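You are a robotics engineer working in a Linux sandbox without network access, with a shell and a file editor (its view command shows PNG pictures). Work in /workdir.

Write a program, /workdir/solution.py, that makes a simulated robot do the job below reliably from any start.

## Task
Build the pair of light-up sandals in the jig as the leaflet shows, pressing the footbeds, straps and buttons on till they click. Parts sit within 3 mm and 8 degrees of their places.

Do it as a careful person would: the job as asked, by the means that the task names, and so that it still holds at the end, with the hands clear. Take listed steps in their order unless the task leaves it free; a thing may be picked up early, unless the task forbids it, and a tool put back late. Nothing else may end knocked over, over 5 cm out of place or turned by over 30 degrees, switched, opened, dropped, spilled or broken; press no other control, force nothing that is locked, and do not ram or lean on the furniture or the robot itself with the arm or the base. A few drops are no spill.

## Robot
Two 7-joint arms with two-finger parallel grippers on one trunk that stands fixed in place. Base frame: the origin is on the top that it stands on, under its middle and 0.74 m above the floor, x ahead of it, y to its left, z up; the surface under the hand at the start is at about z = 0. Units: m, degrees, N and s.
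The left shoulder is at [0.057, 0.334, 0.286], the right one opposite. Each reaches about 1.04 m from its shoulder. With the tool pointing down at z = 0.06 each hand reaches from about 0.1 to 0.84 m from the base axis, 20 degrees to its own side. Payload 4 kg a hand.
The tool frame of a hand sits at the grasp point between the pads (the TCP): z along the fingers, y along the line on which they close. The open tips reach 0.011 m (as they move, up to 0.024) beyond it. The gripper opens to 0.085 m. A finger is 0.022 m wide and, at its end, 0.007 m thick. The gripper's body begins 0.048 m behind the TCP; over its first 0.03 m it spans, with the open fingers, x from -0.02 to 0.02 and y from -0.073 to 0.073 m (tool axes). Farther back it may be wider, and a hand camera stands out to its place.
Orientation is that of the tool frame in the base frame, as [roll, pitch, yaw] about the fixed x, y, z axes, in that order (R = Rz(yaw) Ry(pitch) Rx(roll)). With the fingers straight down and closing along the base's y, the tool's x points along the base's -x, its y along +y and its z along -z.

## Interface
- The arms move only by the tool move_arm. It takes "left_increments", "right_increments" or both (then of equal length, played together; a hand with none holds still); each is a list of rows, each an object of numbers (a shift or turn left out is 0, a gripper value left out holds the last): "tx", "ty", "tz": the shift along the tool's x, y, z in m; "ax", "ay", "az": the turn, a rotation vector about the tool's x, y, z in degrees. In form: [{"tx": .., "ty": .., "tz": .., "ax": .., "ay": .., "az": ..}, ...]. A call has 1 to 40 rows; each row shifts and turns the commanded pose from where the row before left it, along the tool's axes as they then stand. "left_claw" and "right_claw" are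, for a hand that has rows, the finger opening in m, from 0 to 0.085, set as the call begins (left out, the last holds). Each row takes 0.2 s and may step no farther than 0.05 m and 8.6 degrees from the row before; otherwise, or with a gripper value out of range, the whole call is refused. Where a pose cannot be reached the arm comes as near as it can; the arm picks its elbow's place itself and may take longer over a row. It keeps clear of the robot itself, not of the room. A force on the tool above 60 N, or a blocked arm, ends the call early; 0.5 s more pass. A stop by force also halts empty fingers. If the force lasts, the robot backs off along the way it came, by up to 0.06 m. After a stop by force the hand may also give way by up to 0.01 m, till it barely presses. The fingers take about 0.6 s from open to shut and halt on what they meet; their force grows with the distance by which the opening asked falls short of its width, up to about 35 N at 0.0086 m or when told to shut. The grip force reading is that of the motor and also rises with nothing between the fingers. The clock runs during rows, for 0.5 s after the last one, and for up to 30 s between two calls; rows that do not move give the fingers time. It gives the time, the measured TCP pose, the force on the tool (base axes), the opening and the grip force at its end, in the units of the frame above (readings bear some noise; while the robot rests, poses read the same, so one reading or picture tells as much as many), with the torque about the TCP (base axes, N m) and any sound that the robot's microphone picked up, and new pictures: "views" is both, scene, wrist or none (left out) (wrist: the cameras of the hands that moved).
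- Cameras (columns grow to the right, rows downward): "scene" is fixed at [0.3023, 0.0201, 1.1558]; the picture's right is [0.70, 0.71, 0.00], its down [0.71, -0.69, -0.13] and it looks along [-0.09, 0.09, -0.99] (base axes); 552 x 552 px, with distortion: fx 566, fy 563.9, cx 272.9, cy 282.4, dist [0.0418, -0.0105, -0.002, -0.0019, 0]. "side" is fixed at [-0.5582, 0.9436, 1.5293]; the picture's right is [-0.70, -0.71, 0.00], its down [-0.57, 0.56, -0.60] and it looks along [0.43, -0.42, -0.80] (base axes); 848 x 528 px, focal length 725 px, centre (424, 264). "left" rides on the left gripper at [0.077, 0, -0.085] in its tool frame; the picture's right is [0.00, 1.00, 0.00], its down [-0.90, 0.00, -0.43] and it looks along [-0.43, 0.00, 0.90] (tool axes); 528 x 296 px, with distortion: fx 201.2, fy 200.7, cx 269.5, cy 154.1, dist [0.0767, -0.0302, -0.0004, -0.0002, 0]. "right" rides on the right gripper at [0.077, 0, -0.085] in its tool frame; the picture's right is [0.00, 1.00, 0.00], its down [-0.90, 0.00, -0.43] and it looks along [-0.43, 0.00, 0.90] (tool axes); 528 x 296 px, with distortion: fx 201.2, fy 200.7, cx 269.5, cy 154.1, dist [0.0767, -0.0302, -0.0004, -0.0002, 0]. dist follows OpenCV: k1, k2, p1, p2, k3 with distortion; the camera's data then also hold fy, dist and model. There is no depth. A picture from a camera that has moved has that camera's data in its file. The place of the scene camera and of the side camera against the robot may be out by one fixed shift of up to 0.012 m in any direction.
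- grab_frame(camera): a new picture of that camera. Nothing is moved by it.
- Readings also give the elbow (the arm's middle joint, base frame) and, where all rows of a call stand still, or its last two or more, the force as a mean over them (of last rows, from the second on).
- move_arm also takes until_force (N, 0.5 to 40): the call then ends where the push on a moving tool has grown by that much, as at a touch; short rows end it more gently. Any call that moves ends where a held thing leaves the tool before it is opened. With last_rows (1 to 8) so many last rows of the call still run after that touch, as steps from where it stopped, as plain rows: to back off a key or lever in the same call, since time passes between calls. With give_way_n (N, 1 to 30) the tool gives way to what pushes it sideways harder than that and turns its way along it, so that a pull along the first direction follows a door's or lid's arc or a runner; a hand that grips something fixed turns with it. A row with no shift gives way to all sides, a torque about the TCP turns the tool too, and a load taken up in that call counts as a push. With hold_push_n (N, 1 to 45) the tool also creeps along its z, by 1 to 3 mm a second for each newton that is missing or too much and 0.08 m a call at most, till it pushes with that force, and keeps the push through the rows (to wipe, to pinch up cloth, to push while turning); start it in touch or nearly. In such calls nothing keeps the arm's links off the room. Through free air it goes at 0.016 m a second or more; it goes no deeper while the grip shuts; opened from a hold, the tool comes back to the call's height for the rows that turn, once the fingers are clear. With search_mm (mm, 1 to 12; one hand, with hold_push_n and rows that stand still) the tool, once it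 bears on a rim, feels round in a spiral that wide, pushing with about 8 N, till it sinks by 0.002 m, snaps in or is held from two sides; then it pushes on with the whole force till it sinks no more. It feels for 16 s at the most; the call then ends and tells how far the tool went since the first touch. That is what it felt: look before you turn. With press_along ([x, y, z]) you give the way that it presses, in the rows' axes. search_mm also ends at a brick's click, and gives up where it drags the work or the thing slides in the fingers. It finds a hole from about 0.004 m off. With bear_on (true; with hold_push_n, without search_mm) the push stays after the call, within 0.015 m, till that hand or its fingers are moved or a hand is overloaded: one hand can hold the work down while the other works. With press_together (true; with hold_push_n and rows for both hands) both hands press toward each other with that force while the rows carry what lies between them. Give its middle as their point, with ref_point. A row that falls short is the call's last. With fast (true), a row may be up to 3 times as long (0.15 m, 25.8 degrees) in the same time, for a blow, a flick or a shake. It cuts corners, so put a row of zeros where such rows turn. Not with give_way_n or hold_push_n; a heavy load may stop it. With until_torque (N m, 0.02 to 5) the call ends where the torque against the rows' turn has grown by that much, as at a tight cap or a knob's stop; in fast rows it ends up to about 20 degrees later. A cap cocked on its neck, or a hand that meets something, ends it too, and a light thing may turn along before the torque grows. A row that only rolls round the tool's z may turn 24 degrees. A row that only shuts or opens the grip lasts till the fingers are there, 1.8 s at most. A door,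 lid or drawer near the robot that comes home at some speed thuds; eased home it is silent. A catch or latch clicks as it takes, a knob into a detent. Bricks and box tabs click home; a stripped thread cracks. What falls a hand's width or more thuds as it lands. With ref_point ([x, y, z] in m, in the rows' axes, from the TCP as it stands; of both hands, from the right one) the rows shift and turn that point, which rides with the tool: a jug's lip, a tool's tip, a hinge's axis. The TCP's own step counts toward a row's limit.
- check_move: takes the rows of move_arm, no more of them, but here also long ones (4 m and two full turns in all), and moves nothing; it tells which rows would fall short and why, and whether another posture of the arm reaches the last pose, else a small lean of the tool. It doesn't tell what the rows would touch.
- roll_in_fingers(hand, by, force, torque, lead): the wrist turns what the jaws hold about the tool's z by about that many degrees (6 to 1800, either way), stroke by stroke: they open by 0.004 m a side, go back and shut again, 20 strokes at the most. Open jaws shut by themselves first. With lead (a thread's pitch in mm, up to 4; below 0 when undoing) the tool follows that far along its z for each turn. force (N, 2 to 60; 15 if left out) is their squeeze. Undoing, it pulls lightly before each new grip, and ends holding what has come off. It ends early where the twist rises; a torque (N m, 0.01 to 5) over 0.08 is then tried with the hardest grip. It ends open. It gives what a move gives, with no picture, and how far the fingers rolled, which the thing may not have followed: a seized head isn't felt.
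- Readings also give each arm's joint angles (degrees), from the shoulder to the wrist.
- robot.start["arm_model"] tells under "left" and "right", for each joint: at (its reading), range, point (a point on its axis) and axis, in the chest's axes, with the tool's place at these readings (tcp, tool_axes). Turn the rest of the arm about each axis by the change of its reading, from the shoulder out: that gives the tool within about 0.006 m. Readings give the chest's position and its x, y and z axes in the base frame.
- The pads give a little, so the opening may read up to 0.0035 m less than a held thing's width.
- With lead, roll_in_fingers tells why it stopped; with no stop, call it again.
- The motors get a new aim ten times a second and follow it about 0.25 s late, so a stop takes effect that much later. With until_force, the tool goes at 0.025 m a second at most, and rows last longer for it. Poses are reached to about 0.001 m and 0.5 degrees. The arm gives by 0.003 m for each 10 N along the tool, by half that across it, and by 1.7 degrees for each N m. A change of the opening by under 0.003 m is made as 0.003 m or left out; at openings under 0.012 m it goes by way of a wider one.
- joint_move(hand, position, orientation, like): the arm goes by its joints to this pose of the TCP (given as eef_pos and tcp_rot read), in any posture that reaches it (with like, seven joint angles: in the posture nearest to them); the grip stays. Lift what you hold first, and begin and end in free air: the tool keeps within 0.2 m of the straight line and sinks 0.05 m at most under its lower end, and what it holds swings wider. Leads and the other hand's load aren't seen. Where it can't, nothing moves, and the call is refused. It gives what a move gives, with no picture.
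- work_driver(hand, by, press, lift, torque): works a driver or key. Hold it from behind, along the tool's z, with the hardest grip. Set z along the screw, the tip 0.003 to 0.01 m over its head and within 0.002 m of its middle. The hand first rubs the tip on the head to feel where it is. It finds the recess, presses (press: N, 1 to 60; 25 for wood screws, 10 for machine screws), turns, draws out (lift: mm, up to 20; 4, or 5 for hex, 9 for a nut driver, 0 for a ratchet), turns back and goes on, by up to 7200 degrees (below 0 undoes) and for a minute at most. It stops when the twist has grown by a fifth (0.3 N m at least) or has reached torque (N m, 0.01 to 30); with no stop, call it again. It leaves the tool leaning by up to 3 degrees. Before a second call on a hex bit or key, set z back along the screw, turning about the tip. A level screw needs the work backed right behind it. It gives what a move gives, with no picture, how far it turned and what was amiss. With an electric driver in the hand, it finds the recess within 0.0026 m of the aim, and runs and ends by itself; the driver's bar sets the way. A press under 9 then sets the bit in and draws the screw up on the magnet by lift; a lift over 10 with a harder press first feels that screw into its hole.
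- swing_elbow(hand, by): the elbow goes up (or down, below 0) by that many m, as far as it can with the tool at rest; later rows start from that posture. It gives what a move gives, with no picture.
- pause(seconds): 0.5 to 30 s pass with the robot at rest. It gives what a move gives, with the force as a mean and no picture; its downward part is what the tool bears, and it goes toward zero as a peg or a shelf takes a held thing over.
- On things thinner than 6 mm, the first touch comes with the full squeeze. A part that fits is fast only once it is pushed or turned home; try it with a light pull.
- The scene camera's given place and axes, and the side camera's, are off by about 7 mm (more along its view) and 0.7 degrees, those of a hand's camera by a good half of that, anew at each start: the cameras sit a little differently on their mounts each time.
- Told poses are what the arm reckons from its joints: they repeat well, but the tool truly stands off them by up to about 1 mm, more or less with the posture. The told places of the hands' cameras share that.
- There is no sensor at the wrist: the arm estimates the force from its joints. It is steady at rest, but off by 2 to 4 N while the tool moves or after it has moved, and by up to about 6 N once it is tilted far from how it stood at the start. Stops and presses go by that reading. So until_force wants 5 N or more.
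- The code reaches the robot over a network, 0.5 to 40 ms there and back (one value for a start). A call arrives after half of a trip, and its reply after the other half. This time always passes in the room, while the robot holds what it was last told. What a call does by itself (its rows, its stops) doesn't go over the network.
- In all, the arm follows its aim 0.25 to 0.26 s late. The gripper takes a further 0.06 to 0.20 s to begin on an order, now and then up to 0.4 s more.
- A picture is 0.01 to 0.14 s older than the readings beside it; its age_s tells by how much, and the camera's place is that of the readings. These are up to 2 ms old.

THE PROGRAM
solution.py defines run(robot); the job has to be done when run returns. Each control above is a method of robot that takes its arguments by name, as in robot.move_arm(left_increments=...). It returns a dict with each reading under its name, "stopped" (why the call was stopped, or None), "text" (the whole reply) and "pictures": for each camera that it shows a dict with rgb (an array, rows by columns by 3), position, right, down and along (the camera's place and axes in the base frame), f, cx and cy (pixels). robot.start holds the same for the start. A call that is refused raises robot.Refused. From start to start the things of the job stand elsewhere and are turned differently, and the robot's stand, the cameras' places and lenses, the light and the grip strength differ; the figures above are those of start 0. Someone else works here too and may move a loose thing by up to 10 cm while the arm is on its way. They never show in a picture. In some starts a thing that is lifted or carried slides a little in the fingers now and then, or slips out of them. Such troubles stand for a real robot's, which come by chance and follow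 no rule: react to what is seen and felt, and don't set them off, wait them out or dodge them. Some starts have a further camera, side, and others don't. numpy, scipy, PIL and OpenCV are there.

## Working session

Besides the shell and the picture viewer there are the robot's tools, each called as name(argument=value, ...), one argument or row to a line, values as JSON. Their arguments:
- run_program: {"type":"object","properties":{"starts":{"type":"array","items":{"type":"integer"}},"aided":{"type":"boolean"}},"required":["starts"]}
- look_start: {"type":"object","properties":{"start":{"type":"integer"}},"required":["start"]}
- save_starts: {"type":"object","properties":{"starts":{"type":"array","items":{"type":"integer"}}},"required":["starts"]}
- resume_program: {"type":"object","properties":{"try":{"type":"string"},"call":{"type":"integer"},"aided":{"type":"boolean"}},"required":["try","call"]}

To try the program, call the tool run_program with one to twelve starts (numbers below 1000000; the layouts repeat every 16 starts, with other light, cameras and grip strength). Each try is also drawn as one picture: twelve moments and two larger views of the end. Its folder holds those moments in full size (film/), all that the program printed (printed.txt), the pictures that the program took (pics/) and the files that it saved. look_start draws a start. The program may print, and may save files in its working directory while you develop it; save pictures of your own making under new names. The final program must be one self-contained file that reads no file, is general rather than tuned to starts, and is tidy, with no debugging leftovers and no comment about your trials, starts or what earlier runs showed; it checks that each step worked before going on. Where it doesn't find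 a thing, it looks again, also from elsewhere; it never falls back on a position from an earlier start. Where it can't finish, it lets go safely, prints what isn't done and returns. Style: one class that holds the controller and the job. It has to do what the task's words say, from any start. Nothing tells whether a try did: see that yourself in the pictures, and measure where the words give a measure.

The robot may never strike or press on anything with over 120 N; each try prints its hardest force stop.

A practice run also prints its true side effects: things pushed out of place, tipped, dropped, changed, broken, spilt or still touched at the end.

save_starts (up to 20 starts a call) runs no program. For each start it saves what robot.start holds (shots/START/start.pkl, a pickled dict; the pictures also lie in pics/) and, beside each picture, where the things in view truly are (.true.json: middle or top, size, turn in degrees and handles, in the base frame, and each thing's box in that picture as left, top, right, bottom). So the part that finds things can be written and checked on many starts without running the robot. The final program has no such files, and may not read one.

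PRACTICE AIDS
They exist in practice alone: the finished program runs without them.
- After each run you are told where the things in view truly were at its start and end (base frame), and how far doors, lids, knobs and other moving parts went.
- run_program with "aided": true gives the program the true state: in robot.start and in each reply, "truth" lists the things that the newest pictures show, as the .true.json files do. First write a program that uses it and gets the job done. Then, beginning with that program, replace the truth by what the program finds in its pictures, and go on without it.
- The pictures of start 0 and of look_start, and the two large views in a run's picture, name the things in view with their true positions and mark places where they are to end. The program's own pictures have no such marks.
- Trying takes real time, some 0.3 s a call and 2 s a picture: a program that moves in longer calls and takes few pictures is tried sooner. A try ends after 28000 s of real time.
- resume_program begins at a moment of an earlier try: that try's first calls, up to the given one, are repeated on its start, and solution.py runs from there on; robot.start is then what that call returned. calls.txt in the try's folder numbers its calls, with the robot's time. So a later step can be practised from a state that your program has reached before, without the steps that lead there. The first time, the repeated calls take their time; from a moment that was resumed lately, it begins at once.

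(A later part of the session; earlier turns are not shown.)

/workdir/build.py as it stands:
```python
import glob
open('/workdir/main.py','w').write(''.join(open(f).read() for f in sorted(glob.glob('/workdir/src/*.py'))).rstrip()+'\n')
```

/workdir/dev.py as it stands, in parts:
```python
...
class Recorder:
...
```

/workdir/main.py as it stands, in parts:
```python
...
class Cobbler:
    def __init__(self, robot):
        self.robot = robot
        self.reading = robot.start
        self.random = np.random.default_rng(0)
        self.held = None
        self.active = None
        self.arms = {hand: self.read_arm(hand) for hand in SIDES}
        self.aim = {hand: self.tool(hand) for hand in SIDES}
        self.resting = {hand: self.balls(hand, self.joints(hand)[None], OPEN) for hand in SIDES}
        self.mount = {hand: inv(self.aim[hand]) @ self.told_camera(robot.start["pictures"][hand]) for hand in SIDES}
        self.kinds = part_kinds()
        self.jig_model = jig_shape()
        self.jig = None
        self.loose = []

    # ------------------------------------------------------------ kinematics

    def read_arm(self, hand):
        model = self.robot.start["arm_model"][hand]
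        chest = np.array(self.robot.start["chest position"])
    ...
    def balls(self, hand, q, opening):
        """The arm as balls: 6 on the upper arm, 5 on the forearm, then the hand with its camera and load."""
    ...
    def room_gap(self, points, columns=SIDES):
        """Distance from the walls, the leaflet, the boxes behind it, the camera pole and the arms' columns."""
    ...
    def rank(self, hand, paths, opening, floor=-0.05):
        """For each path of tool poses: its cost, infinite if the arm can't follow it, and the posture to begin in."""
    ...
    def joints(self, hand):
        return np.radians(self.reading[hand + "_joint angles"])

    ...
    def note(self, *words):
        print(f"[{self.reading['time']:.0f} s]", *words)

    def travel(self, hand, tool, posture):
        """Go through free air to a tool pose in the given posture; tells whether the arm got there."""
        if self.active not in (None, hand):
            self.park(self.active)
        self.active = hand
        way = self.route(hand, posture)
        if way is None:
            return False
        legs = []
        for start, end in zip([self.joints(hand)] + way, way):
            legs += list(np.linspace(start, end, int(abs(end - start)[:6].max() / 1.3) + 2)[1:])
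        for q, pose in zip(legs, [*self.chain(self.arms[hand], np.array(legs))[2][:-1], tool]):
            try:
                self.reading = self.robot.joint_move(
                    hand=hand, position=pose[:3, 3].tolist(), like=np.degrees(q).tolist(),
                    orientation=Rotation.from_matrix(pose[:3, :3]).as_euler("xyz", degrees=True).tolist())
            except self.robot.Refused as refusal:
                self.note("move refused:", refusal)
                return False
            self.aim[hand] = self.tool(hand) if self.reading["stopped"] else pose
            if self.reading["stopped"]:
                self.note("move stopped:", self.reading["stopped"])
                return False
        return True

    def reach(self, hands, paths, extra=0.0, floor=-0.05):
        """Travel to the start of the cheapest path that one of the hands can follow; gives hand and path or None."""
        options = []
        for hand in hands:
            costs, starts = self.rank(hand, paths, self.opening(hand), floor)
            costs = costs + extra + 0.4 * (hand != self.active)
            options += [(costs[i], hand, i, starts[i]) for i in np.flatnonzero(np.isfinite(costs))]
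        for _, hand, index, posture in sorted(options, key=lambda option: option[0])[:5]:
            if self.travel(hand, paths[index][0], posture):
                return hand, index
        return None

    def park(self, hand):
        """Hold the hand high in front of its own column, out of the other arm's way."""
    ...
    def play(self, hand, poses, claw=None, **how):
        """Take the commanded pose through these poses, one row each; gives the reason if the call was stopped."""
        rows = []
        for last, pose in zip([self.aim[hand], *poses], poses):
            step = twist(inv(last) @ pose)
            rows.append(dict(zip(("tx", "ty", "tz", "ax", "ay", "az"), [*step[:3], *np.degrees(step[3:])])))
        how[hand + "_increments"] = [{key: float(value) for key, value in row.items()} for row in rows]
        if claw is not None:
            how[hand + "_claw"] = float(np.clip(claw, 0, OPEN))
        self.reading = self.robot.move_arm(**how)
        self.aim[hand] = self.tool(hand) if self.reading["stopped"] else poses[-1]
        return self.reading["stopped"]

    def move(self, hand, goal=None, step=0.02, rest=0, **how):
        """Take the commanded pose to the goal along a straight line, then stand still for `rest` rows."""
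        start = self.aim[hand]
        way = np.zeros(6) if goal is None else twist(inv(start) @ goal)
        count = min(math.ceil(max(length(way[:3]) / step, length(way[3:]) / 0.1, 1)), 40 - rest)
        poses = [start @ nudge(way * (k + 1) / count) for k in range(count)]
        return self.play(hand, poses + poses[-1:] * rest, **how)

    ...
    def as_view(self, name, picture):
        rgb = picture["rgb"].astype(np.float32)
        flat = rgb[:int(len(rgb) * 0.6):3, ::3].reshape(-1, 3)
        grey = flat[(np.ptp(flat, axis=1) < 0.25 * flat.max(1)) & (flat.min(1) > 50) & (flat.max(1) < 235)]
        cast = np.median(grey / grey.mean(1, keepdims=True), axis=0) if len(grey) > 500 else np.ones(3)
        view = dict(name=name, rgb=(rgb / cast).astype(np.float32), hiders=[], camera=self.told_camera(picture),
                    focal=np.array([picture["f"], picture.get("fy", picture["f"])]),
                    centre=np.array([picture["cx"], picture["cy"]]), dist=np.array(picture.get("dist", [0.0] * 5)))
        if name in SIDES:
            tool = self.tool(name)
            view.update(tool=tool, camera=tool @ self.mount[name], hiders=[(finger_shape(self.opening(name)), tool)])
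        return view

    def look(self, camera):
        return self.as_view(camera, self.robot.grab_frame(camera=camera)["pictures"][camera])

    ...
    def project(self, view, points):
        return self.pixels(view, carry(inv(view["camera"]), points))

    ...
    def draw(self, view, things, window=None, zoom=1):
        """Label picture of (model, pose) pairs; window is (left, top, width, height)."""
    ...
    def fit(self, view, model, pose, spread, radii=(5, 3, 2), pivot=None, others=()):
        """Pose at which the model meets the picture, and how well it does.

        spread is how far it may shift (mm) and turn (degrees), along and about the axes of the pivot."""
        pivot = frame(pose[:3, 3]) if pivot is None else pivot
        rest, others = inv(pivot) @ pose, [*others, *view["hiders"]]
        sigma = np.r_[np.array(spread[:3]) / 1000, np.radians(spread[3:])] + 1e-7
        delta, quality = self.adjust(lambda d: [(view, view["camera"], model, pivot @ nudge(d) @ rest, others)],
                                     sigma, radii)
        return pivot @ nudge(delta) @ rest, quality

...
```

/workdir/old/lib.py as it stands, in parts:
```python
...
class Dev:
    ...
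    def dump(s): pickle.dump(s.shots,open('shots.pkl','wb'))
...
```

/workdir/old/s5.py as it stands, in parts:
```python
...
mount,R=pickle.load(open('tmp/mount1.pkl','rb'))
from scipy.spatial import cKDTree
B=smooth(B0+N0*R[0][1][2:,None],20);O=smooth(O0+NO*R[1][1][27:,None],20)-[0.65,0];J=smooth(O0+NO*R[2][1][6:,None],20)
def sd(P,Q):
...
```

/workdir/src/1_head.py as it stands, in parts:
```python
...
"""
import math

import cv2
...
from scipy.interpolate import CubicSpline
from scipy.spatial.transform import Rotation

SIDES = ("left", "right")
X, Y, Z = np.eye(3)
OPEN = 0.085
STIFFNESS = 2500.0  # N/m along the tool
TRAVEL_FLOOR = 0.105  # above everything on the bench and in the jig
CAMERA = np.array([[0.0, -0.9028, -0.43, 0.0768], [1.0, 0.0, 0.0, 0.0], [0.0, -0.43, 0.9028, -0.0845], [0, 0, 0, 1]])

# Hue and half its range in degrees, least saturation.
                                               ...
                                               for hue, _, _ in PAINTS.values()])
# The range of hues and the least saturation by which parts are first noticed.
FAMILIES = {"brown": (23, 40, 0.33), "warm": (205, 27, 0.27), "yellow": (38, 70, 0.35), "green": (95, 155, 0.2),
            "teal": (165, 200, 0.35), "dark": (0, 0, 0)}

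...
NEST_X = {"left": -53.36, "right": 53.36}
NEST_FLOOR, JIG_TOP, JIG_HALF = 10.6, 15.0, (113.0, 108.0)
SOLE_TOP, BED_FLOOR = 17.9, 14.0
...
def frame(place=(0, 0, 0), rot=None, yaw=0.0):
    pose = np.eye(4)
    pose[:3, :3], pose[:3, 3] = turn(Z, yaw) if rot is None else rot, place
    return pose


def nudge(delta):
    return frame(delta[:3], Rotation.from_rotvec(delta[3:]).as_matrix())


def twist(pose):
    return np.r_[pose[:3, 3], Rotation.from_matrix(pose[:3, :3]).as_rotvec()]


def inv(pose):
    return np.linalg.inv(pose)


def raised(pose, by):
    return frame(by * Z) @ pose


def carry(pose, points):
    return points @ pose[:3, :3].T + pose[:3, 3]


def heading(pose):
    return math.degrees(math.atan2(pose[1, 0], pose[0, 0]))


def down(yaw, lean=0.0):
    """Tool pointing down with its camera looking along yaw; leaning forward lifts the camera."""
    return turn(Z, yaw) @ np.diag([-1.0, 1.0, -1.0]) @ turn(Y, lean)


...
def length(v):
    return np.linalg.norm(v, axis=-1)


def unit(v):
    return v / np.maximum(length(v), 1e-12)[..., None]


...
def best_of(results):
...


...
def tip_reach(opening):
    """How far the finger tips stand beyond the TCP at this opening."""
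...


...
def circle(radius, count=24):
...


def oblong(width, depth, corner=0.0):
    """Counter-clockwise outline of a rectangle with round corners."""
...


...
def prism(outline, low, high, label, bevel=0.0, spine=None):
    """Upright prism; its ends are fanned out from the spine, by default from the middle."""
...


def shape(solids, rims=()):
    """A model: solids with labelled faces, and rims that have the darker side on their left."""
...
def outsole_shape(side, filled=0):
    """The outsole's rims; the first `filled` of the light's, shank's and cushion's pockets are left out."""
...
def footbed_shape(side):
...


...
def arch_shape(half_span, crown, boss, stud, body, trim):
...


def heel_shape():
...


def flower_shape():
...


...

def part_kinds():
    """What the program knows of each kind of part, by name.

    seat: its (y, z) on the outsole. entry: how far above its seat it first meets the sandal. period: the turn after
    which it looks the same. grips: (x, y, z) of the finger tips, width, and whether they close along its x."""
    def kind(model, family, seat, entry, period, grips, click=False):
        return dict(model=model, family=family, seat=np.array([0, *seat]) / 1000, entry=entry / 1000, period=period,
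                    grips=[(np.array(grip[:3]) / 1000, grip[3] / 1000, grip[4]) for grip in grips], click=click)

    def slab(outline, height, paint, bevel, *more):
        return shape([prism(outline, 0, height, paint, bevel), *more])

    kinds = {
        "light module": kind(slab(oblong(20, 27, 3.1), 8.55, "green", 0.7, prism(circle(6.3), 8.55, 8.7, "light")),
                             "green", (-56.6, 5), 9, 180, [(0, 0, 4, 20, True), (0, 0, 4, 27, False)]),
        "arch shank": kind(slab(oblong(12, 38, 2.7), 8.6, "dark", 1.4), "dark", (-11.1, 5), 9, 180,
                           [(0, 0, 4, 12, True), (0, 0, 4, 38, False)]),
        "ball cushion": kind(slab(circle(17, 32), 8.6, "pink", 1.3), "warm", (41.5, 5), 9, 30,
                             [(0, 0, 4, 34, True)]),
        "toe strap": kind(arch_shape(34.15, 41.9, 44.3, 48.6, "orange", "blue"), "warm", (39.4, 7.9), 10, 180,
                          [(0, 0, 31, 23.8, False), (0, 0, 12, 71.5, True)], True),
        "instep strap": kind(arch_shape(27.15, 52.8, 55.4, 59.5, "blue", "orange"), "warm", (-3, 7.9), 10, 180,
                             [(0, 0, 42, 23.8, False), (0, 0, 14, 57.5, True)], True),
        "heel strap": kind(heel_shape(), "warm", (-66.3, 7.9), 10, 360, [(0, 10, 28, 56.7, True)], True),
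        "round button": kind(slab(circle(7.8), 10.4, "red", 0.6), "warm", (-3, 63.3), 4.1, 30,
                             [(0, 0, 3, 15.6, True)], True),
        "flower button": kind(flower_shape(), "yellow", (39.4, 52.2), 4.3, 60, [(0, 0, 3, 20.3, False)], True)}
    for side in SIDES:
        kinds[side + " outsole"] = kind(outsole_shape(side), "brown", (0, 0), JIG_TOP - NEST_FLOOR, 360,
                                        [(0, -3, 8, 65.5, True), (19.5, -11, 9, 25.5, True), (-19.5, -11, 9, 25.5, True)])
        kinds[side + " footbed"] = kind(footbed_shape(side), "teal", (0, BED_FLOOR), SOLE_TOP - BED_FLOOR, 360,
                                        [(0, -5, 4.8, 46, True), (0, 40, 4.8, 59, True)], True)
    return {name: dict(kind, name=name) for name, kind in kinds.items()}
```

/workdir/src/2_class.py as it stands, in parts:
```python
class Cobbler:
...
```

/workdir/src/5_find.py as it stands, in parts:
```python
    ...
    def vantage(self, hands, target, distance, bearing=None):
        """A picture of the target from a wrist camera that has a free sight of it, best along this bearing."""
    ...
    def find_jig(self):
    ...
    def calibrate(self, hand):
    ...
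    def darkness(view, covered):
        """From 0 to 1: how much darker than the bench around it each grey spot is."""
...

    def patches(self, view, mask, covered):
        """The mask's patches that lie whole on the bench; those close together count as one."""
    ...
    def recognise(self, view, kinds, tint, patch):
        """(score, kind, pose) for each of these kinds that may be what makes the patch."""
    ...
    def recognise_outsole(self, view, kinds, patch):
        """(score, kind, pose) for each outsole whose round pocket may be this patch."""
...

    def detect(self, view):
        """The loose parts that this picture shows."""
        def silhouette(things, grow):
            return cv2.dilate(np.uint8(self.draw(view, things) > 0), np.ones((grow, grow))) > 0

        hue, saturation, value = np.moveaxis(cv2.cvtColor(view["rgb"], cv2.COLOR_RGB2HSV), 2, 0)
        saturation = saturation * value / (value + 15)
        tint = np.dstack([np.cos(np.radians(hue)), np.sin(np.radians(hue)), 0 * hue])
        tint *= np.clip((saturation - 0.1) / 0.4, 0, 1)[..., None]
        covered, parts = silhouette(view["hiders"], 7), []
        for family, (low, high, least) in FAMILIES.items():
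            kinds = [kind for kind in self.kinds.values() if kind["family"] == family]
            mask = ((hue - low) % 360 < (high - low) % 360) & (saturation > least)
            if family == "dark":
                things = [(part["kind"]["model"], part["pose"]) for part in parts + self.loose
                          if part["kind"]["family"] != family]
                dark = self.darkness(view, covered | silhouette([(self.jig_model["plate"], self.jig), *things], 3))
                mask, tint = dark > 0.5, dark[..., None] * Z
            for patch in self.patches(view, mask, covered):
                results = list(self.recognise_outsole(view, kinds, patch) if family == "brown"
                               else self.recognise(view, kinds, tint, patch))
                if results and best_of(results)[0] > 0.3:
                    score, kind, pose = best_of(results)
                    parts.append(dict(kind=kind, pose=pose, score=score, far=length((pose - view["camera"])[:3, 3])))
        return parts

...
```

```bash
cd /workdir && python3 - <<'E'
import re
p='src/1_head.py'; s=open(p).read()
s=s.replace('import math\n','import itertools\nimport math\n',1)
s=s.replace('from scipy.spatial.transform','from scipy.spatial import cKDTree\nfrom scipy.spatial.transform',1)
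s=s.replace('''OPEN = 0.085
''','''STEPS = ("{} outsole", "light module", "arch shank", "ball cushion", "{} footbed", "toe strap", "instep strap",
         "heel strap", "round button", "flower button")
OPEN = 0.085
''')
s=s.replace('''TRAVEL_FLOOR = 0.105  # above everything on the bench and in the jig
''','''TRAVEL_FLOOR = 0.105  # above everything on the bench and in the jig
LIFT = 0.11
''')
s=s.replace('''# The range of hues and the least saturation by which parts are first noticed.
FAMILIES = {"brown": (23, 40, 0.33), "warm": (205, 27, 0.27), "yellow": (38, 70, 0.35), "green": (95, 155, 0.2),
            "teal": (165, 200, 0.35), "dark": (0, 0, 0)}''','''# The range of hues and the least saturation by which parts are first noticed, and the score that they must reach.
FAMILIES = {"brown": (23, 40, 0.33, 0.55), "warm": (205, 27, 0.27, 0.38), "yellow": (38, 70, 0.35, 0.4),
            "green": (95, 155, 0.2, 0.3), "teal": (165, 200, 0.35, 0.5), "dark": (0, 0, 0, 0.62)}''')
i=s.index('def part_kinds'); 
s=s[:i]+'''def part_kinds():
    """What the program knows of each kind of part, by name.

    seat: its (y, z) on the outsole. entry: how far above its seat it first meets the sandal. period: the turn after
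    which it looks the same. grips: (x, y, z) of the finger tips, width, and whether they close along its x; the first
    one is for fitting it, the others are for fetching it."""
    def kind(model, family, seat, entry, period, grips, **more):
        return dict(more, model=model, family=family, seat=np.array([0, *seat]) / 1000, entry=entry / 1000,
                    period=period, grips=[(np.array(grip[:3]) / 1000, grip[3] / 1000, grip[4]) for grip in grips],
                    hull=cv2.convexHull(np.float32(model["dots"][:, :2])))

    def slab(outline, height, paint, bevel, *more):
        return shape([prism(outline, 0, height, paint, bevel), *more])

    kinds = {
        "light module": kind(slab(oblong(20, 27, 3.1), 8.55, "green", 0.7, prism(circle(6.3), 8.55, 8.7, "light")),
                             "green", (-56.6, 5), 9, 180,
                             [(0, 0, 4, 20, True), (0, 0, 2, 20, True), (0, 0, 2, 27, False)], drop=0.006),
        "arch shank": kind(slab(oblong(12, 38, 2.7), 8.6, "dark", 1.4), "dark", (-11.1, 5), 9, 180,
                           [(0, 0, 4, 12, True), (0, 0, 2, 12, True), (0, 0, 2, 38, False)], drop=0.006),
        "ball cushion": kind(slab(circle(17, 32), 8.6, "pink", 1.3), "warm", (41.5, 5), 9, 30,
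                             [(0, 0, 4, 34, True), (0, 0, 2, 34, True)], drop=0.006),
        "toe strap": kind(arch_shape(34.15, 41.9, 44.3, 48.6, "orange", "blue"), "warm", (39.4, 7.9), 10, 180,
                          [(0, 0, 31, 23.8, False), (0, 0, 31, 23.8, False), (0, 0, 10, 71.5, True)], click=True),
        "instep strap": kind(arch_shape(27.15, 52.8, 55.4, 59.5, "blue", "orange"), "warm", (-3, 7.9), 10, 180,
                             [(0, 0, 42, 23.8, False), (0, 0, 42, 23.8, False), (0, 0, 12, 57.5, True)], click=True),
        "heel strap": kind(heel_shape(), "warm", (-66.3, 7.9), 10, 360,
                           [(0, 10, 28, 56.7, True), (0, 10, 24, 56.7, True), (0, -16, 30, 5.5, False)], click=True),
        "round button": kind(slab(circle(7.8), 10.4, "red", 0.6), "warm", (-3, 63.3), 4.1, 30,
                             [(0, 0, 3, 15.6, True), (0, 0, 2, 15.6, True)], click=True, stud="instep strap"),
        "flower button": kind(flower_shape(), "yellow", (39.4, 52.2), 4.3, 60,
                              [(0, 0, 3, 20.3, False), (0, 0, 2, 20.3, False)], click=True, stud="toe strap")}
    for side in SIDES:
        kinds[side + " outsole"] = kind(
            outsole_shape(side), "brown", (0, 0), JIG_TOP - NEST_FLOOR, 360,
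            [(0, -3, 8, 65.5, True), (0, -3, 4, 65.5, True), (19.5, -11, 9, 25.5, True), (-19.5, -11, 9, 25.5, True)])
        kinds[side + " footbed"] = kind(
            footbed_shape(side), "teal", (0, BED_FLOOR), SOLE_TOP - BED_FLOOR, 360,
            [(0, -5, 4.8, 46, True), (0, -5, 2, 46, True), (0, 40, 2, 59, True), (0, -50, 2, 44, True)], click=True)
    return {name: {"name": name, "drop": 0.0, "click": False, **kind} for name, kind in kinds.items()}


'''
s=s.replace('''def heading(pose):''','''def twins(kind, pose):
    """All the poses in which a part of this kind lies as it does in the given one."""
    return [pose @ frame(yaw=yaw) for yaw in range(0, 360, kind["period"])]


def heading(pose):''')
open(p,'w').write(s)

p='src/2_class.py'; s=open(p).read()
s=s.replace('''        self.loose = []
''','''        self.loose = []
        self.sandals = {side: {} for side in SIDES}
        self.cells = np.array([(x, y, 0) for x in np.arange(-0.6, 0.61, 0.03) for y in np.arange(-0.33, 0.31, 0.03)])
        self.unseen = np.where((abs(self.cells[:, 0]) < 0.58) & (abs(self.cells[:, 1]) < 0.26), 1.0, 0.1)
        self.last_place = None
''')
open(p,'w').write(s)

p='src/3_motion.py'; s=open(p).read()
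s=s.replace('''        for hand in hands:
            costs, starts = self.rank(hand, paths, self.opening(hand), floor)
            costs = costs + extra + 0.4 * (hand != self.active)''','''        for hand, more in zip(hands, np.broadcast_to(extra, (len(hands), len(paths)))):
            costs, starts = self.rank(hand, paths, self.opening(hand), floor)
            costs = costs + more + 0.4 * (hand != self.active)''')
s=s.replace('''            self.aim[hand] = self.tool(hand) if self.reading["stopped"] else pose
            if''','''            self.aim[hand] = self.tool(hand) if self.reading["stopped"] else pose
            self.feel_load()
            if''')
s=s.replace('''else poses[-1]
        return self.reading["stopped"]''','''else poses[-1]
        self.feel_load()
        return self.reading["stopped"]''')
s=s.replace('''    def travel(self''','''    def feel_load(self):
        """Raise if the fingers have closed in on where the held part should be."""
        held = self.held
        if held and self.opening(held["hand"]) < held["opening"] - 0.004:
            self.held = None
            self.lose(self.tool(held["hand"])[:3, 3])
            raise RuntimeError("it slipped out of the fingers")

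    def travel(self''')
s=s.rstrip('\n')+'''

    def settle(self, hand, goal):
        """Go to a pose in free air, and correct by the readings for what the joints' friction leaves over."""
        self.move(hand, goal, step=0.008, rest=1)
        for _ in range(4):
            miss = twist(inv(self.tool(hand)) @ goal)
            if length(miss[:2]) < 0.0003 and abs(miss[5]) < 0.003:
                break
            self.move(hand, self.aim[hand] @ nudge(miss.clip(-0.01, 0.01) * 0.8), rest=1)

'''
open(p,'w').write(s)

p='src/4_vision.py'; s=open(p).read()
s=s.replace('''tool)])
        return view
''','''tool)])
            if self.held and self.held["hand"] == name:
                view["hiders"].append((self.held["kind"]["model"], tool @ self.held["grip"]))
        return view
''')
s=s.replace('''rest, others = inv(pivot) @ pose, [*others, *view["hiders"]]''','''rest, others = inv(pivot) @ pose, [*others, *(hider for hider in view["hiders"] if hider[0] is not model)]''')
open(p,'w').write(s)

p='src/5_find.py'; s=open(p).read()
i=s.index('    def detect(self')
s=s[:i]+'''    def silhouette(self, view, things, grow):
        return cv2.dilate(np.uint8(self.draw(view, things) > 0), np.ones((grow, grow))) > 0

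    def detect(self, view):
        """The loose parts that this picture shows."""
        hue, saturation, value = np.moveaxis(cv2.cvtColor(view["rgb"], cv2.COLOR_RGB2HSV), 2, 0)
        saturation = saturation * value / (value + 15)
        tint = np.dstack([np.cos(np.radians(hue)), np.sin(np.radians(hue)), 0 * hue])
        tint *= np.clip((saturation - 0.1) / 0.4, 0, 1)[..., None]
        covered, parts = self.silhouette(view, view["hiders"], 7), []
        known = covered | self.silhouette(view, [(self.jig_model["plate"], self.jig), *self.bodies(self.built())], 3)
        for family, (low, high, least, enough) in FAMILIES.items():
            kinds = [kind for kind in self.kinds.values() if kind["family"] == family]
            mask = ((hue - low) % 360 < (high - low) % 360) & (saturation > least) & (covered | ~known)
            if family == "dark":
                things = self.bodies([part for part in parts + self.loose if part["kind"]["family"] != family])
                dark = self.darkness(view, known | self.silhouette(view, things + view["hiders"], 3))
                mask, tint = dark > 0.5, dark[..., None] * Z
            for patch in self.patches(view, mask, covered):
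                results = list(self.recognise_outsole(view, kinds, patch) if family == "brown"
                               else self.recognise(view, kinds, tint, patch))
                if results and best_of(results)[0] > enough:
                    score, kind, pose = best_of(results)
                    worth = score - length((pose - view["camera"])[:3, 3]) - 0.5 * (family == "dark")
                    parts.append(dict(kind=kind, pose=pose, worth=worth))
        return parts

    # ------------------------------------------------------------ keeping stock

    @staticmethod
    def bodies(parts):
        return [(part["kind"]["model"], part["pose"]) for part in parts]

    def built(self):
        return [part for sandal in self.sandals.values() for part in sandal.values()]

    @staticmethod
    def overlap(a, b):
        """Whether the middle of one part lies on the other."""
        return any(cv2.pointPolygonTest(p["kind"]["hull"], (inv(p["pose"]) @ q["pose"])[:2, 3].tolist(), True) > -0.008
                   for p, q in ((a, b), (b, a)))

    def take_stock(self, view):
        """Merge what this picture shows into the list of loose parts, and mark that piece of bench as seen."""
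        for part in self.detect(view):
            if all(part["worth"] > old["worth"] - 0.1 for old in self.loose if self.overlap(old, part)):
                self.loose = [old for old in self.loose if not self.overlap(old, part)] + [part]
        cells, eye = carry(self.jig, self.cells), view["camera"][:3, 3]
        free = ~self.silhouette(view, view["hiders"] + self.bodies(self.built()), 25)
        free = np.pad(np.float32(free[15:-15, 15:-15]), 15)
        shown = cv2.remap(free, np.float32(self.project(view, cells))[None], None, cv2.INTER_NEAREST)[0]
        shown *= self.room_gap(np.linspace(cells + 0.01 * Z, eye, 12)).min(0) > 0
        self.unseen *= 1 - 0.9 * shown * np.clip((0.5 - length(cells - eye)) / 0.2, 0, 1)

    def forget(self, part):
        self.loose = [other for other in self.loose if other is not part]

    def lose(self, place):
        """The part being worked on is somewhere around this place."""
        self.last_place = place * [1, 1, 0]
        self.unseen += np.exp(-(length(carry(self.jig, self.cells) - self.last_place) / 0.15) ** 2)

    def search(self):
        """Look at the piece of bench that is least known, the nearer to the part's last place the better."""
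        cells = carry(self.jig, self.cells)
        self.unseen *= (self.room_gap(cells) > 0) & (abs(self.cells[:, :2]) > np.array(JIG_HALF) / 1000).any(1)
        near = np.exp(-(length(cells[:, None] - cells) / 0.09) ** 2)
        best = (near @ self.unseen * (self.unseen > 0) * np.exp(-length(cells - self.last_place) / 0.5)).argmax()
        self.unseen *= 1 - 0.5 * near[best]
        view = self.vantage(SIDES, cells[best], 0.29, self.random.uniform(-180, 180))
        if view is not None:
            self.take_stock(view)

    def find(self, kind, count):
        """Of the `count` loose parts of this kind, the one nearest to the last place; None if there is none."""
        for _ in range(30):
            parts = sorted((part for part in self.loose if part["kind"] is kind), key=lambda part: -part["worth"])
            if len(parts) >= count:
                break
            self.search()
        return min(parts[:count], key=lambda part: length(part["pose"][:3, 3] - self.last_place), default=None)

'''
open(p,'w').write(s)
E
cat > src/6_pick.py <<'E'
    # ------------------------------------------------------------ planning a grip

    def obstacles(self, parts, around):
        """Points on the jig and on these parts within the gripper's span of a place."""
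        dots = np.vstack([carry(pose, model["dots"]) for model, pose in [(self.jig_model, self.jig), *self.bodies(parts)]])
        return dots[length((dots - around)[:, :2]) < 0.15]

    @staticmethod
    def finger_room(tool, width, dots):
        """Least distance of these points from the gripper as it straddles something of this width."""
        half, tip = width / 2 + MARGIN, tip_reach(width)
        middle, deep, wide, end = np.array([(0, 0.011, half + 0.008, tip), (0, 0.009, half + 0.019, tip - 0.014),
                                            (0, 0.02, half + 0.032, tip - 0.036), (0, 0.04, 0.073, -0.048),
                                            (0.078, 0.023, 0.025, -0.072)]).T
        x, y, z = carry(inv(tool), dots).T[..., None]
        return length(np.stack([abs(x - middle) - deep, abs(y) - wide, z - end], -1).clip(0)).min(initial=0.1)

    def holds(self, kind, pose, final, dots, yaws=None):
        """(cost, tool pose, width) for the ways to take hold of a part that leave room for the gripper."""
        for (point, width, along_x), yaw, lean in itertools.product(
                kind["grips"][:1] if final else kind["grips"][1:], yaws or range(0, 360, min(kind["period"], 180)),
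                [0] if final else [0, 18, -18, 36, -36]):
            rot, options = down(yaw + 90 * along_x, lean), []
            corner = rot @ [-0.0063 * np.sign(lean), 0, tip_reach(width) - 0.0047]
            for offset in (0, 0.004, -0.004) if final else (0, 0.004, -0.004, 0.007, -0.007):
                tool = pose @ frame(point + 0.0047 * Z - corner + offset * unit(rot[:, 0] * [1, 1, 0]), rot)
                room = self.finger_room(tool, width, dots)
                if room > 0.001 and not (lean * offset < 0):
                    options.append((abs(lean) / 36 + 150 * abs(offset) + 2 * math.exp(-room / 0.004), tool, width))
            if options:
                yield min(options, key=lambda option: option[0])

    def seat(self, side, kind):
        """Where a part belongs."""
        sandal = self.sandals[side]
        if "stud" in kind:
            strap = sandal[kind["stud"]]
            return strap["pose"] @ frame((kind["seat"] - strap["kind"]["seat"]) * Z)
        if sandal:
            return sandal[side + " outsole"]["pose"] @ frame(kind["seat"])
        return self.jig @ frame(np.array([NEST_X[side], 0, NEST_FLOOR]) / 1000)

    def ways_in(self, side, kind, grip):
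        """Paths of the tool down to the part's seat, for a part that lies so in the hand, and how crowded they are."""
        seat, support = self.seat(side, kind), self.sandals[side].get(kind.get("stud"))
        dots = self.obstacles([part for part in self.built() if part is not support], seat[:3, 3])
        tools = [twin @ inv(grip) for twin in twins(kind, seat)]
        rooms = [self.finger_room(raised(tool, kind["drop"]), kind["grips"][0][1], dots) for tool in tools]
        return [[raised(tool, LIFT - seat[2, 3]), tool] for tool in tools], 2 * np.exp(-np.array(rooms) / 0.004)

    def onward_costs(self, side, kind, grips):
        """For each hand and each of these grips, the cost of taking the part to its seat."""
        paths, crowding = (np.concatenate(column) for column in zip(*(self.ways_in(side, kind, grip) for grip in grips)))
        return np.array([(self.rank(hand, paths, kind["grips"][0][1])[0] + crowding).reshape(len(grips), -1).min(1)
                         for hand in SIDES])

    def approach(self, side, part):
        """Bring a hand above the part, if possible in a grip in which it can fit it: (hand, grip, width, final)."""
        kind, pose = part["kind"], part["pose"]
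        dots = self.obstacles([other for other in self.loose + self.built() if other is not part], pose[:3, 3])
        for final in (True, False):
            holds = list(self.holds(kind, pose, final, dots))
            if holds:
                costs, tools, widths = zip(*holds)
                grips = [inv(tool) @ pose for tool in tools]
                costs = np.array(costs) + (self.onward_costs(side, kind, grips) if final else 0)
                reached = self.reach(SIDES, [[raised(tool, LIFT), tool] for tool in tools], costs)
                if reached:
                    return reached[0], grips[reached[1]], widths[reached[1]], final
        raise RuntimeError("no hand can get at it")

    # ------------------------------------------------------------ picking up and putting down

    def look_again(self, hand, part):
        """The part as a new picture shows it."""
        view, kind = self.look(hand), part["kind"]
        self.forget(part)
        self.take_stock(view)
        for other in self.loose:
            if other["kind"] is kind and length((other["pose"] - part["pose"])[:3, 3]) < 0.02:
                return other
        pose, quality = self.fit(view, kind["model"], part["pose"], (3, 3, 0, 0, 0, 5 * (kind["period"] > 30)))
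        if quality < 0.6 or any(self.overlap(other, part) for other in self.loose):
            self.lose(part["pose"][:3, 3])
            raise RuntimeError("it isn't where it was")
        self.loose.append(dict(part, pose=pose))
        return self.loose[-1]

    def pick(self, side, part):
        """Take the part up; tells whether the grip is one in which it can be fitted."""
        kind = part["kind"]
        self.last_place = part["pose"][:3, 3]
        for _ in range(4):
            hand, grip, width, final = self.approach(side, part)
            if self.opening(hand) < OPEN - 0.004:
                self.move(hand, claw=OPEN)
            part = self.look_again(hand, part)
            tool = min((pose @ inv(grip) for pose in twins(kind, part["pose"])),
                       key=lambda tool: length(twist(inv(self.aim[hand]) @ tool)[3:]))
            miss = twist(inv(self.aim[hand]) @ raised(tool, LIFT))
            dots = self.obstacles([other for other in self.loose + self.built() if other is not part], tool[:3, 3])
            if length(miss[:3]) < 0.008 and length(miss[3:]) < 0.2 and self.finger_room(tool, width, dots) > 0.0005:
                break
        else:
            raise RuntimeError("there is no room to take it")
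        above = kind["model"]["dots"][:, 2].max() + 0.012
        self.move(hand, raised(tool, above), rest=1, claw=width + 2 * MARGIN)
        pose, quality = self.fit(self.look(hand), kind["model"], tool @ grip, (2, 2, 0, 0, 0, 6 * (kind["period"] > 30)))
        if quality < 0.35:
            raise RuntimeError("it has moved")
        part["pose"] = pose
        self.move(hand, raised(pose @ inv(grip), above))
        if self.move(hand, pose @ inv(grip), step=0.004, until_force=7):
            raise RuntimeError("the fingers came down on something")
        self.move(hand, claw=width - 0.011, rest=3)
        if not -0.0045 < self.opening(hand) - width < 0.003:
            raise RuntimeError("the fingers didn't close on it")
        self.forget(part)
        self.held = dict(hand=hand, kind=kind, grip=inv(self.tool(hand)) @ pose, opening=self.opening(hand), width=width)
        self.move(hand, raised(self.aim[hand], 0.01), step=0.004)
        self.move(hand, raised(self.aim[hand], LIFT - 0.01), rest=1)
        self.see_load(self.look(hand), (2, 2, 0.2, 0.5, 0.5, 4))
        return final

    def see_load(self, view, spread):
        """Update how the part lies in the hand from this picture; gives how far it has shifted."""
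        held, tool = self.held, view["tool"]
        kind, before = held["kind"], tool @ held["grip"]
        spread = np.array(spread) * [1, 1, 1, 1, 1, kind["period"] > 30]
        pivot = frame(carry(tool, tip_reach(held["width"]) * Z), before[:3, :3])
        pose, quality = self.fit(view, kind["model"], before, spread, (6, 4, 3, 2), pivot)
        if quality < 0.3:
            raise RuntimeError("it doesn't lie in the hand as it should")
        held["grip"], view["hiders"][1] = inv(tool) @ pose, (kind["model"], pose)
        return length(carry(pose, kind["model"]["dots"]) - carry(before, kind["model"]["dots"])).max()

    def let_go(self, hand):
        """Open the fingers a little and rise to the travelling height."""
        opening = self.held["width"] if self.held else self.opening(hand)
        self.held = None
        self.move(hand, claw=opening + 2 * MARGIN, rest=2)
        self.move(hand, raised(self.aim[hand], 0.015), step=0.005)
        self.rise(hand)

    def rise(self, hand):
        centres, radii = self.balls(hand, self.joints(hand)[None], self.opening(hand))
        missing = LIFT - (centres[0, :, 2] - radii).min()
        if missing > 0.004:
            self.move(hand, raised(self.aim[hand], missing), rest=1)

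    def free_poses(self, kind):
        """Poses on the bench at which a part of this kind would lie clear of everything, with their costs."""
        tree = cKDTree(np.vstack([carry(pose, model["dots"])[:, :2] for model, pose in
                                  [(self.jig_model, self.jig), *self.bodies(self.loose + self.built())]]))
        dots = kind["model"]["dots"][::len(kind["model"]["dots"]) // 60 + 1]
        for cell, unseen in zip(self.cells, self.unseen):
            place = carry(self.jig, cell) * [1, 1, 0]
            if abs(cell[1]) < 0.25 and abs(cell[0]) < 0.55 and abs(cell[:2]).max() > 0.12:
                spans = [length((place - arm["shoulder"])[:2]) for arm in self.arms.values()]
                for yaw in range(0, 360, 45):
                    points = carry(frame(place, yaw=yaw), dots)
                    room = min(tree.query(points[:, :2])[0].min(), self.room_gap(points).min())
                    if room > 0.015:
                        awkward = sum(max(0.3 - span, span - 0.62, 0) for span in spans)
                        yield 10 * awkward + unseen + 2 * math.exp(-room / 0.02), frame(place, yaw=yaw)

    def set_aside(self, side):
        """Put the held part down on a free spot from which one of the hands can take it to its seat."""
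        hand, kind, grip, width = (self.held[key] for key in ("hand", "kind", "grip", "width"))
        for _ in range(4):
            spots = sorted(self.free_poses(kind), key=lambda spot: spot[0] + self.random.uniform(0, 0.5))[:80]
            paths, costs, regrips = [], [], []
            for cost, pose in spots:
                dots = self.obstacles(self.loose + self.built(), pose[:3, 3])
                holds = list(self.holds(kind, pose, True, dots, (0, 180)))
                if len(holds) == 2 and self.finger_room(pose @ inv(grip), width, dots) > 0.006:
                    paths.append([raised(pose @ inv(grip), LIFT), pose @ inv(grip)])
                    costs.append(cost + holds[0][0])
                    regrips += [[raised(tool, LIFT), tool] for _, tool, _ in holds]
            if not paths:
                continue
            onward = self.onward_costs(side, kind, [inv(tool) @ paths[0][1] @ grip for _, tool in regrips[:2]])
            again = np.array([self.rank(other, regrips, OPEN)[0].reshape(-1, 2) for other in SIDES]) + onward[:, None]
            reached = self.reach([hand], paths, costs + again.min((0, 2)).clip(0, 20))
            if reached:
                tool = paths[reached[1]][1]
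                self.take_stock(self.look(hand))
                dots = self.obstacles(self.loose, tool[:3, 3])
                gap = cKDTree(carry(tool @ grip, kind["model"]["dots"])[:, :2]).query(dots[:, :2])[0].min(initial=1)
                if gap > 0.008 and self.finger_room(tool, width, dots) > 0.003:
                    self.move(hand, raised(tool, 0.012))
                    self.move(hand, raised(tool, -0.004), step=0.002, until_force=5)
                    self.last_place = (tool @ grip)[:3, 3]
                    self.loose.append(dict(kind=kind, pose=tool @ grip, worth=1.0))
                    return self.let_go(hand)
        raise RuntimeError("there is no free spot for it")

E
cat > src/7_place.py <<'E'
    # ------------------------------------------------------------ fitting a part

    def see_support(self, view, side, kind):
        """Update the pose of what the part goes into or onto from this picture."""
        sandal = self.sandals[side]
        support = sandal.get(kind.get("stud", side + " outsole"))
        others = self.bodies([part for part in self.built() if part is not support])
        if support is None:
            model, before, moved = self.jig_model, self.jig, []
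        elif "stud" in kind:
            model, before, moved = support["kind"]["model"], support["pose"], [support]
        else:
            model, before, moved = outsole_shape(side, min(len(sandal) - 1, 3)), support["pose"], sandal.values()
        pose, quality = self.fit(view, model, before, (1.5, 1.5, 0.2, 0.1, 0.1, 1), (4, 3, 2), others=others)
        if quality < 0.3:
            raise RuntimeError("its seat isn't where it should be")
        if support is None:
            self.jig = pose
        for part in moved:
            part["pose"] = pose @ inv(before) @ part["pose"]

    def align(self, side, hand, kind):
        """Look at the part and its seat; gives the pose of the tool at which the part would sit in it."""
        view = self.look(hand)
        if self.see_load(view, (1, 1, 0.2, 0.3, 0.3, 1)) > 0.0025:
            raise RuntimeError("it has slid in the fingers")
        self.see_support(view, side, kind)
        return min((seat @ inv(self.held["grip"]) for seat in twins(kind, self.seat(side, kind))),
                   key=lambda tool: length(twist(inv(self.aim[hand]) @ tool)[3:]))

    def lag(self, hand):
        """How far the tool is held up above its commanded pose."""
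        return (self.tool(hand) - self.aim[hand])[2, 3]

    def enter(self, hand, kind, home):
        """Lower the part over its seat, at one spot after the other, till it goes past the rim."""
        for x, y in [(0, 0), *circle(0.0008, 6)[[0, 3, 1, 4, 2, 5]], *circle(0.0016, 12)]:
            self.settle(hand, raised(home @ frame([x, y, 0]), kind["entry"] + 0.002))
            free = self.lag(hand)
            self.move(hand, raised(self.aim[hand], -0.0048), step=0.0016, rest=1)
            if self.lag(hand) - free < 0.0013:
                return
            self.move(hand, raised(self.aim[hand], 0.0048))
        raise RuntimeError("it doesn't go into its seat")

    def press(self, hand, kind, home):
        bottom = home[2, 3] + kind["drop"] - (30 if kind["click"] else 0 if kind["drop"] else 6) / STIFFNESS
        self.move(hand, raised(self.aim[hand], bottom - self.aim[hand][2, 3]), step=0.002, rest=1)
        self.move(hand, raised(self.aim[hand], max(self.lag(hand) - 0.0005, 0)), step=0.004)

    def place(self, side):
        hand, kind = self.held["hand"], self.held["kind"]
        paths, crowding = self.ways_in(side, kind, self.held["grip"])
        if not self.reach([hand], paths, crowding):
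            raise RuntimeError("the hand can't get to its seat")
        home = self.align(side, hand, kind)
        self.move(hand, raised(home, kind["entry"] + 0.008), rest=1)
        home = self.align(side, hand, kind)
        self.enter(hand, kind, home)
        self.press(hand, kind, home)
        seat = home @ self.held["grip"]
        self.let_go(hand)
        pose, quality = self.fit(self.look(hand), kind["model"], seat, (1.5, 1.5, 0.2, 0.1, 0.1, 1),
                                 others=self.bodies(self.built()))
        self.sandals[side][kind["name"]] = dict(kind=kind, pose=pose)

    # ------------------------------------------------------------ the job

    def install(self, side, kind, count):
        """Bring one of `count` like parts to its seat, beginning again from wherever it lies after a mishap."""
        self.last_place = carry(self.jig, X * (-0.4 if side == "left" else 0.4))
        for _ in range(12):
            try:
                if self.held:
                    self.set_aside(side)
                part = self.find(kind, count)
                if part is None:
                    return False
                if self.pick(side, part):
                    self.place(side)
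                    return True
            except RuntimeError as trouble:
                self.note(f"{kind['name']} for the {side} sandal: {trouble}")
                self.rise(self.active) if self.held else self.let_go(self.active)
        return False

    def build(self):
        todo = [(side, step.format(side)) for step in STEPS for side in SIDES]
        if self.find_jig():
            self.park("right")
            if all(self.calibrate(hand) for hand in SIDES):
                while todo and self.install(todo[0][0], self.kinds[todo[0][1]], [name for _, name in todo].count(todo[0][1])):
                    self.note("fitted:", *todo.pop(0))
        if self.active:
            self.park(self.active)
        self.note("not done: " + ", ".join(f"{name} of the {side} sandal" for side, name in todo) if todo else "done")

E
sed -i 's/^LIFT = 0.11/LIFT = 0.11\nMARGIN = 0.003  # between each open finger and the part/' src/1_head.py
python3 build.py && python3 -c "
import main,numpy as np
print(main.down(0,30))" && cat src/9_end.py | head -3
```

```text
[[-0.8660254  0.        -0.5      ]
 [ 0.         1.         0.       ]
 [ 0.5        0.        -0.8660254]]

def run(robot):
    Cobbler(robot).build()
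```

```bash
cd /workdir && df -h . | tail -1 && sed -i 's/if room > 0.001 and not (lean \* offset < 0):/if room > 0.001 and lean * offset <= 0:/' src/6_pick.py && python3 build.py && cat >> dev.py <<'E'

def traced(base):
    """Subclass that writes what it does into out.txt and its fits into fits.pkl."""
    import main, time
    from main import twist, inv, heading, length
    class T(base):
        def __init__(s,robot):
            s.out=open('out.txt','w'); s.fits=open('fits.pkl','wb'); s.t0=time.time(); s.depth=0; s.ctx=[]
            base.__init__(s,robot)
        def w(s,*a):
            print(f"{s.robot.n:4d} {s.reading['time']:6.1f} r{time.time()-s.t0:4.0f}",'  '*len(s.ctx),*a,file=s.out,flush=True)
        def note(s,*a):
            s.w('NOTE',*a)
            if a[0]!='fitted:': base.note(s,f'#{s.robot.n}',*a)
        def fit(s,view,model,pose,spread,*a,**k):
            P,q=base.fit(s,view,model,pose,spread,*a,**k)
            who=sys._getframe(1).f_code.co_name
            if not who.startswith('recognise'):
                d=twist(inv(pose)@P); s.w('fit',who,'q%.2f'%q,'d',d[:3]*1e3,np.degrees(d[3:]),'at',P[:3,3]*1e3,'%.1f'%heading(P))
                pickle.dump(dict(n=s.robot.n,who=who,view={k_:v for k_,v in view.items() if k_!='rgb'},model=model,before=pose,pose=P,q=q,others=k.get('others',())),s.fits); s.fits.flush()
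            return P,q
        def play(s,hand,poses,claw=None,**how):
            try: return base.play(s,hand,poses,claw,**how)
            finally:
                r=s.reading; who=[f.name for f in traceback.extract_stack()[-4:-1] if f.name not in('move','play')][-1]
                extra={k:v for k,v in r.items() if not k.startswith(('left','right','chest')) and k not in('text','time','pictures','truth') and v}
                s.w(who,hand[0],'z%.1f'%(s.tool(hand)[2,3]*1e3),'err',(s.tool(hand)-s.aim[hand])[:3,3]*1e3,'F',r[hand+'_contact_force'],'w%.1f'%(r[hand+'_gripper_width']*1e3),'g',r[hand+'_finger_force'],extra or '')
    def wrapm(name,show):
        def f(s,*a,**k):
            s.w('>',name,show(s,*a)); s.ctx.append(name)
            try: return getattr(super(T,s),name)(*a,**k)
            finally: s.ctx.pop()
        setattr(T,name,f)
    wrapm('install',lambda s,side,kind,c:f"==== {side} {kind['name']}")
    wrapm('pick',lambda s,side,p:f"{p['pose'][:2,3]*1e3} {heading(p['pose']):.0f} worth {p['worth']:.2f}")
    wrapm('place',lambda s,*a:'')
    wrapm('set_aside',lambda s,*a:'')
    wrapm('search',lambda s,*a:'')
    wrapm('enter',lambda s,h,k,home:f"home z {home[2,3]*1e3:.1f}")
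    wrapm('travel',lambda s,h,t,q:f"{h} {t[:3,3]*1e3} yaw {heading(t):.0f} lean {np.degrees(np.arccos(-t[2,2].clip(-1,1))):.0f}")
    return T
E
cat > solution.py <<'E'
import sys; sys.path.insert(0,'/workdir')
from main import *
import dev
class Probe(Cobbler):
    def press(self,hand,kind,home):
        if kind['drop']: return Cobbler.press(self,hand,kind,home)
        for _ in range(30):
            self.move(hand,raised(self.aim[hand],-0.001),rest=1)
            if self.lag(hand)>(0.012 if kind['click'] else 0.003): break
        self.move(hand, raised(self.aim[hand], max(self.lag(hand) - 0.0005, 0)), step=0.004)
def run(robot):
    dev.traced(Probe)(dev.Recorder(robot)).build()
E
```

```text
/dev/vda        252G  1.8G   80G   3% /
```

run_program(
  starts=[4],
)

```text
start 4: the program ran to its end; ended at 237 s after 149 calls; force stops 0; side effects: as sole l is still touched; picture: runs/009_start4/film.png
truly, at the start (base frame, m): left outsole middle [0.277, 0.146, 0.009], turned -105.0 degrees; light module middle [0.233, 0.487, 0.004], turned -132.0 degrees; arch shank middle [0.166, 0.462, 0.004], turned -95.0 degrees; ball cushion middle [0.412, 0.001, 0.004], turned -57.0 degrees; right outsole middle [0.241, -0.221, 0.009], turned -95.0 degrees; arch shank middle [0.221, -0.426, 0.004], turned -102.0 degrees; ball cushion middle [0.345, -0.54, 0.004], turned 91.0 degrees; left footbed middle [0.296, -0.331, 0.005], turned -93.0 degrees; toe strap middle [0.24, 0.349, 0.025], turned -49.0 degrees; flower button middle [0.475, 0.289, 0.005], turned 29.0 degrees; instep strap middle [0.079, 0.248, 0.03], turned 173.0 degrees; round button middle [0.418, 0.263, 0.005], turned -20.0 degrees; heel strap middle [0.346, 0.454, 0.023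], turned 127.0 degrees; right footbed middle [0.251, 0.258, 0.005], turned -90.0 degrees; toe strap middle [0.44, -0.464, 0.025], turned -35.0 degrees; flower button middle [0.418, -0.114, 0.005], turned -41.0 degrees
truly, at the end (base frame, m): left outsole middle [0.332, -0.33, 0.434], turned -90.0 degrees; light module middle [0.233, 0.487, 0.004], turned -132.0 degrees; arch shank middle [0.166, 0.462, 0.004], turned -95.0 degrees; ball cushion middle [0.412, 0.001, 0.004], turned -57.0 degrees; right outsole middle [0.241, -0.221, 0.009], turned -95.0 degrees; light module middle [0.123, -0.419, 0.004], turned 166.0 degrees; arch shank middle [0.221, -0.426, 0.004], turned -102.0 degrees; ball cushion middle [0.345, -0.54, 0.004], turned 91.0 degrees; left footbed middle [0.296, -0.331, 0.005], turned -93.0 degrees; toe strap middle [0.24, 0.349, 0.025], turned -49.0 degrees; flower button middle [0.475, 0.289, 0.005], turned 29.0 degrees; instep strap middle [0.079, 0.248, 0.03], turned 173.0 degrees; round button middle [0.418, 0.263, 0.005], turned -20.0 degrees; heel strap middle [0.346, 0.454, 0.023], turned 127.0 degrees; right footbed middle [0.251, 0.258, 0.005], turned -90.0 degrees; toe strap middle [0.44, -0.464, 0.025], turned -35.0 degrees
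[75 s] #22 left outsole for the left sandal: the fingers didn't close on it
[88 s] #33 left outsole for the left sandal: the fingers didn't close on it
[101 s] #44 left outsole for the left sandal: the fingers didn't close on it
[115 s] #55 left outsole for the left sandal: the fingers didn't close on it
[128 s] #66 left outsole for the left sandal: the fingers didn't close on it
[142 s] #77 left outsole for the left sandal: the fingers didn't close on it
[155 s] #88 left outsole for the left sandal: the fingers didn't close on it
[169 s] #99 left outsole for the left sandal: the fingers didn't close on it
[183 s] #110 left outsole for the left sandal: the fingers didn't close on it
[197 s] #121 left outsole for the left sandal: the fingers didn't close on it
[212 s] #132 left outsole for the left sandal: the fingers didn't close on it
[229 s] #145 left outsole for the left sandal: the fingers didn't close on it
[237 s] #149 not done: left outsole of the left sandal, right outsole of the right sandal, light module of the left sandal, light module of the right sandal, arch shank of the left sandal, arch shank of the right sandal, ball cushion of the left sandal, ball cushion of the right sandal, left footbed of the left sandal, right footbed of the right sandal, toe strap of the left sandal, toe strap of the right sandal, instep strap of the left sandal, instep strap of the right sandal, heel strap of the left sandal, heel strap of the right sandal, round button of the left sandal, round button of the right sandal, flower button of the left sandal, flower button of the right sandal
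```

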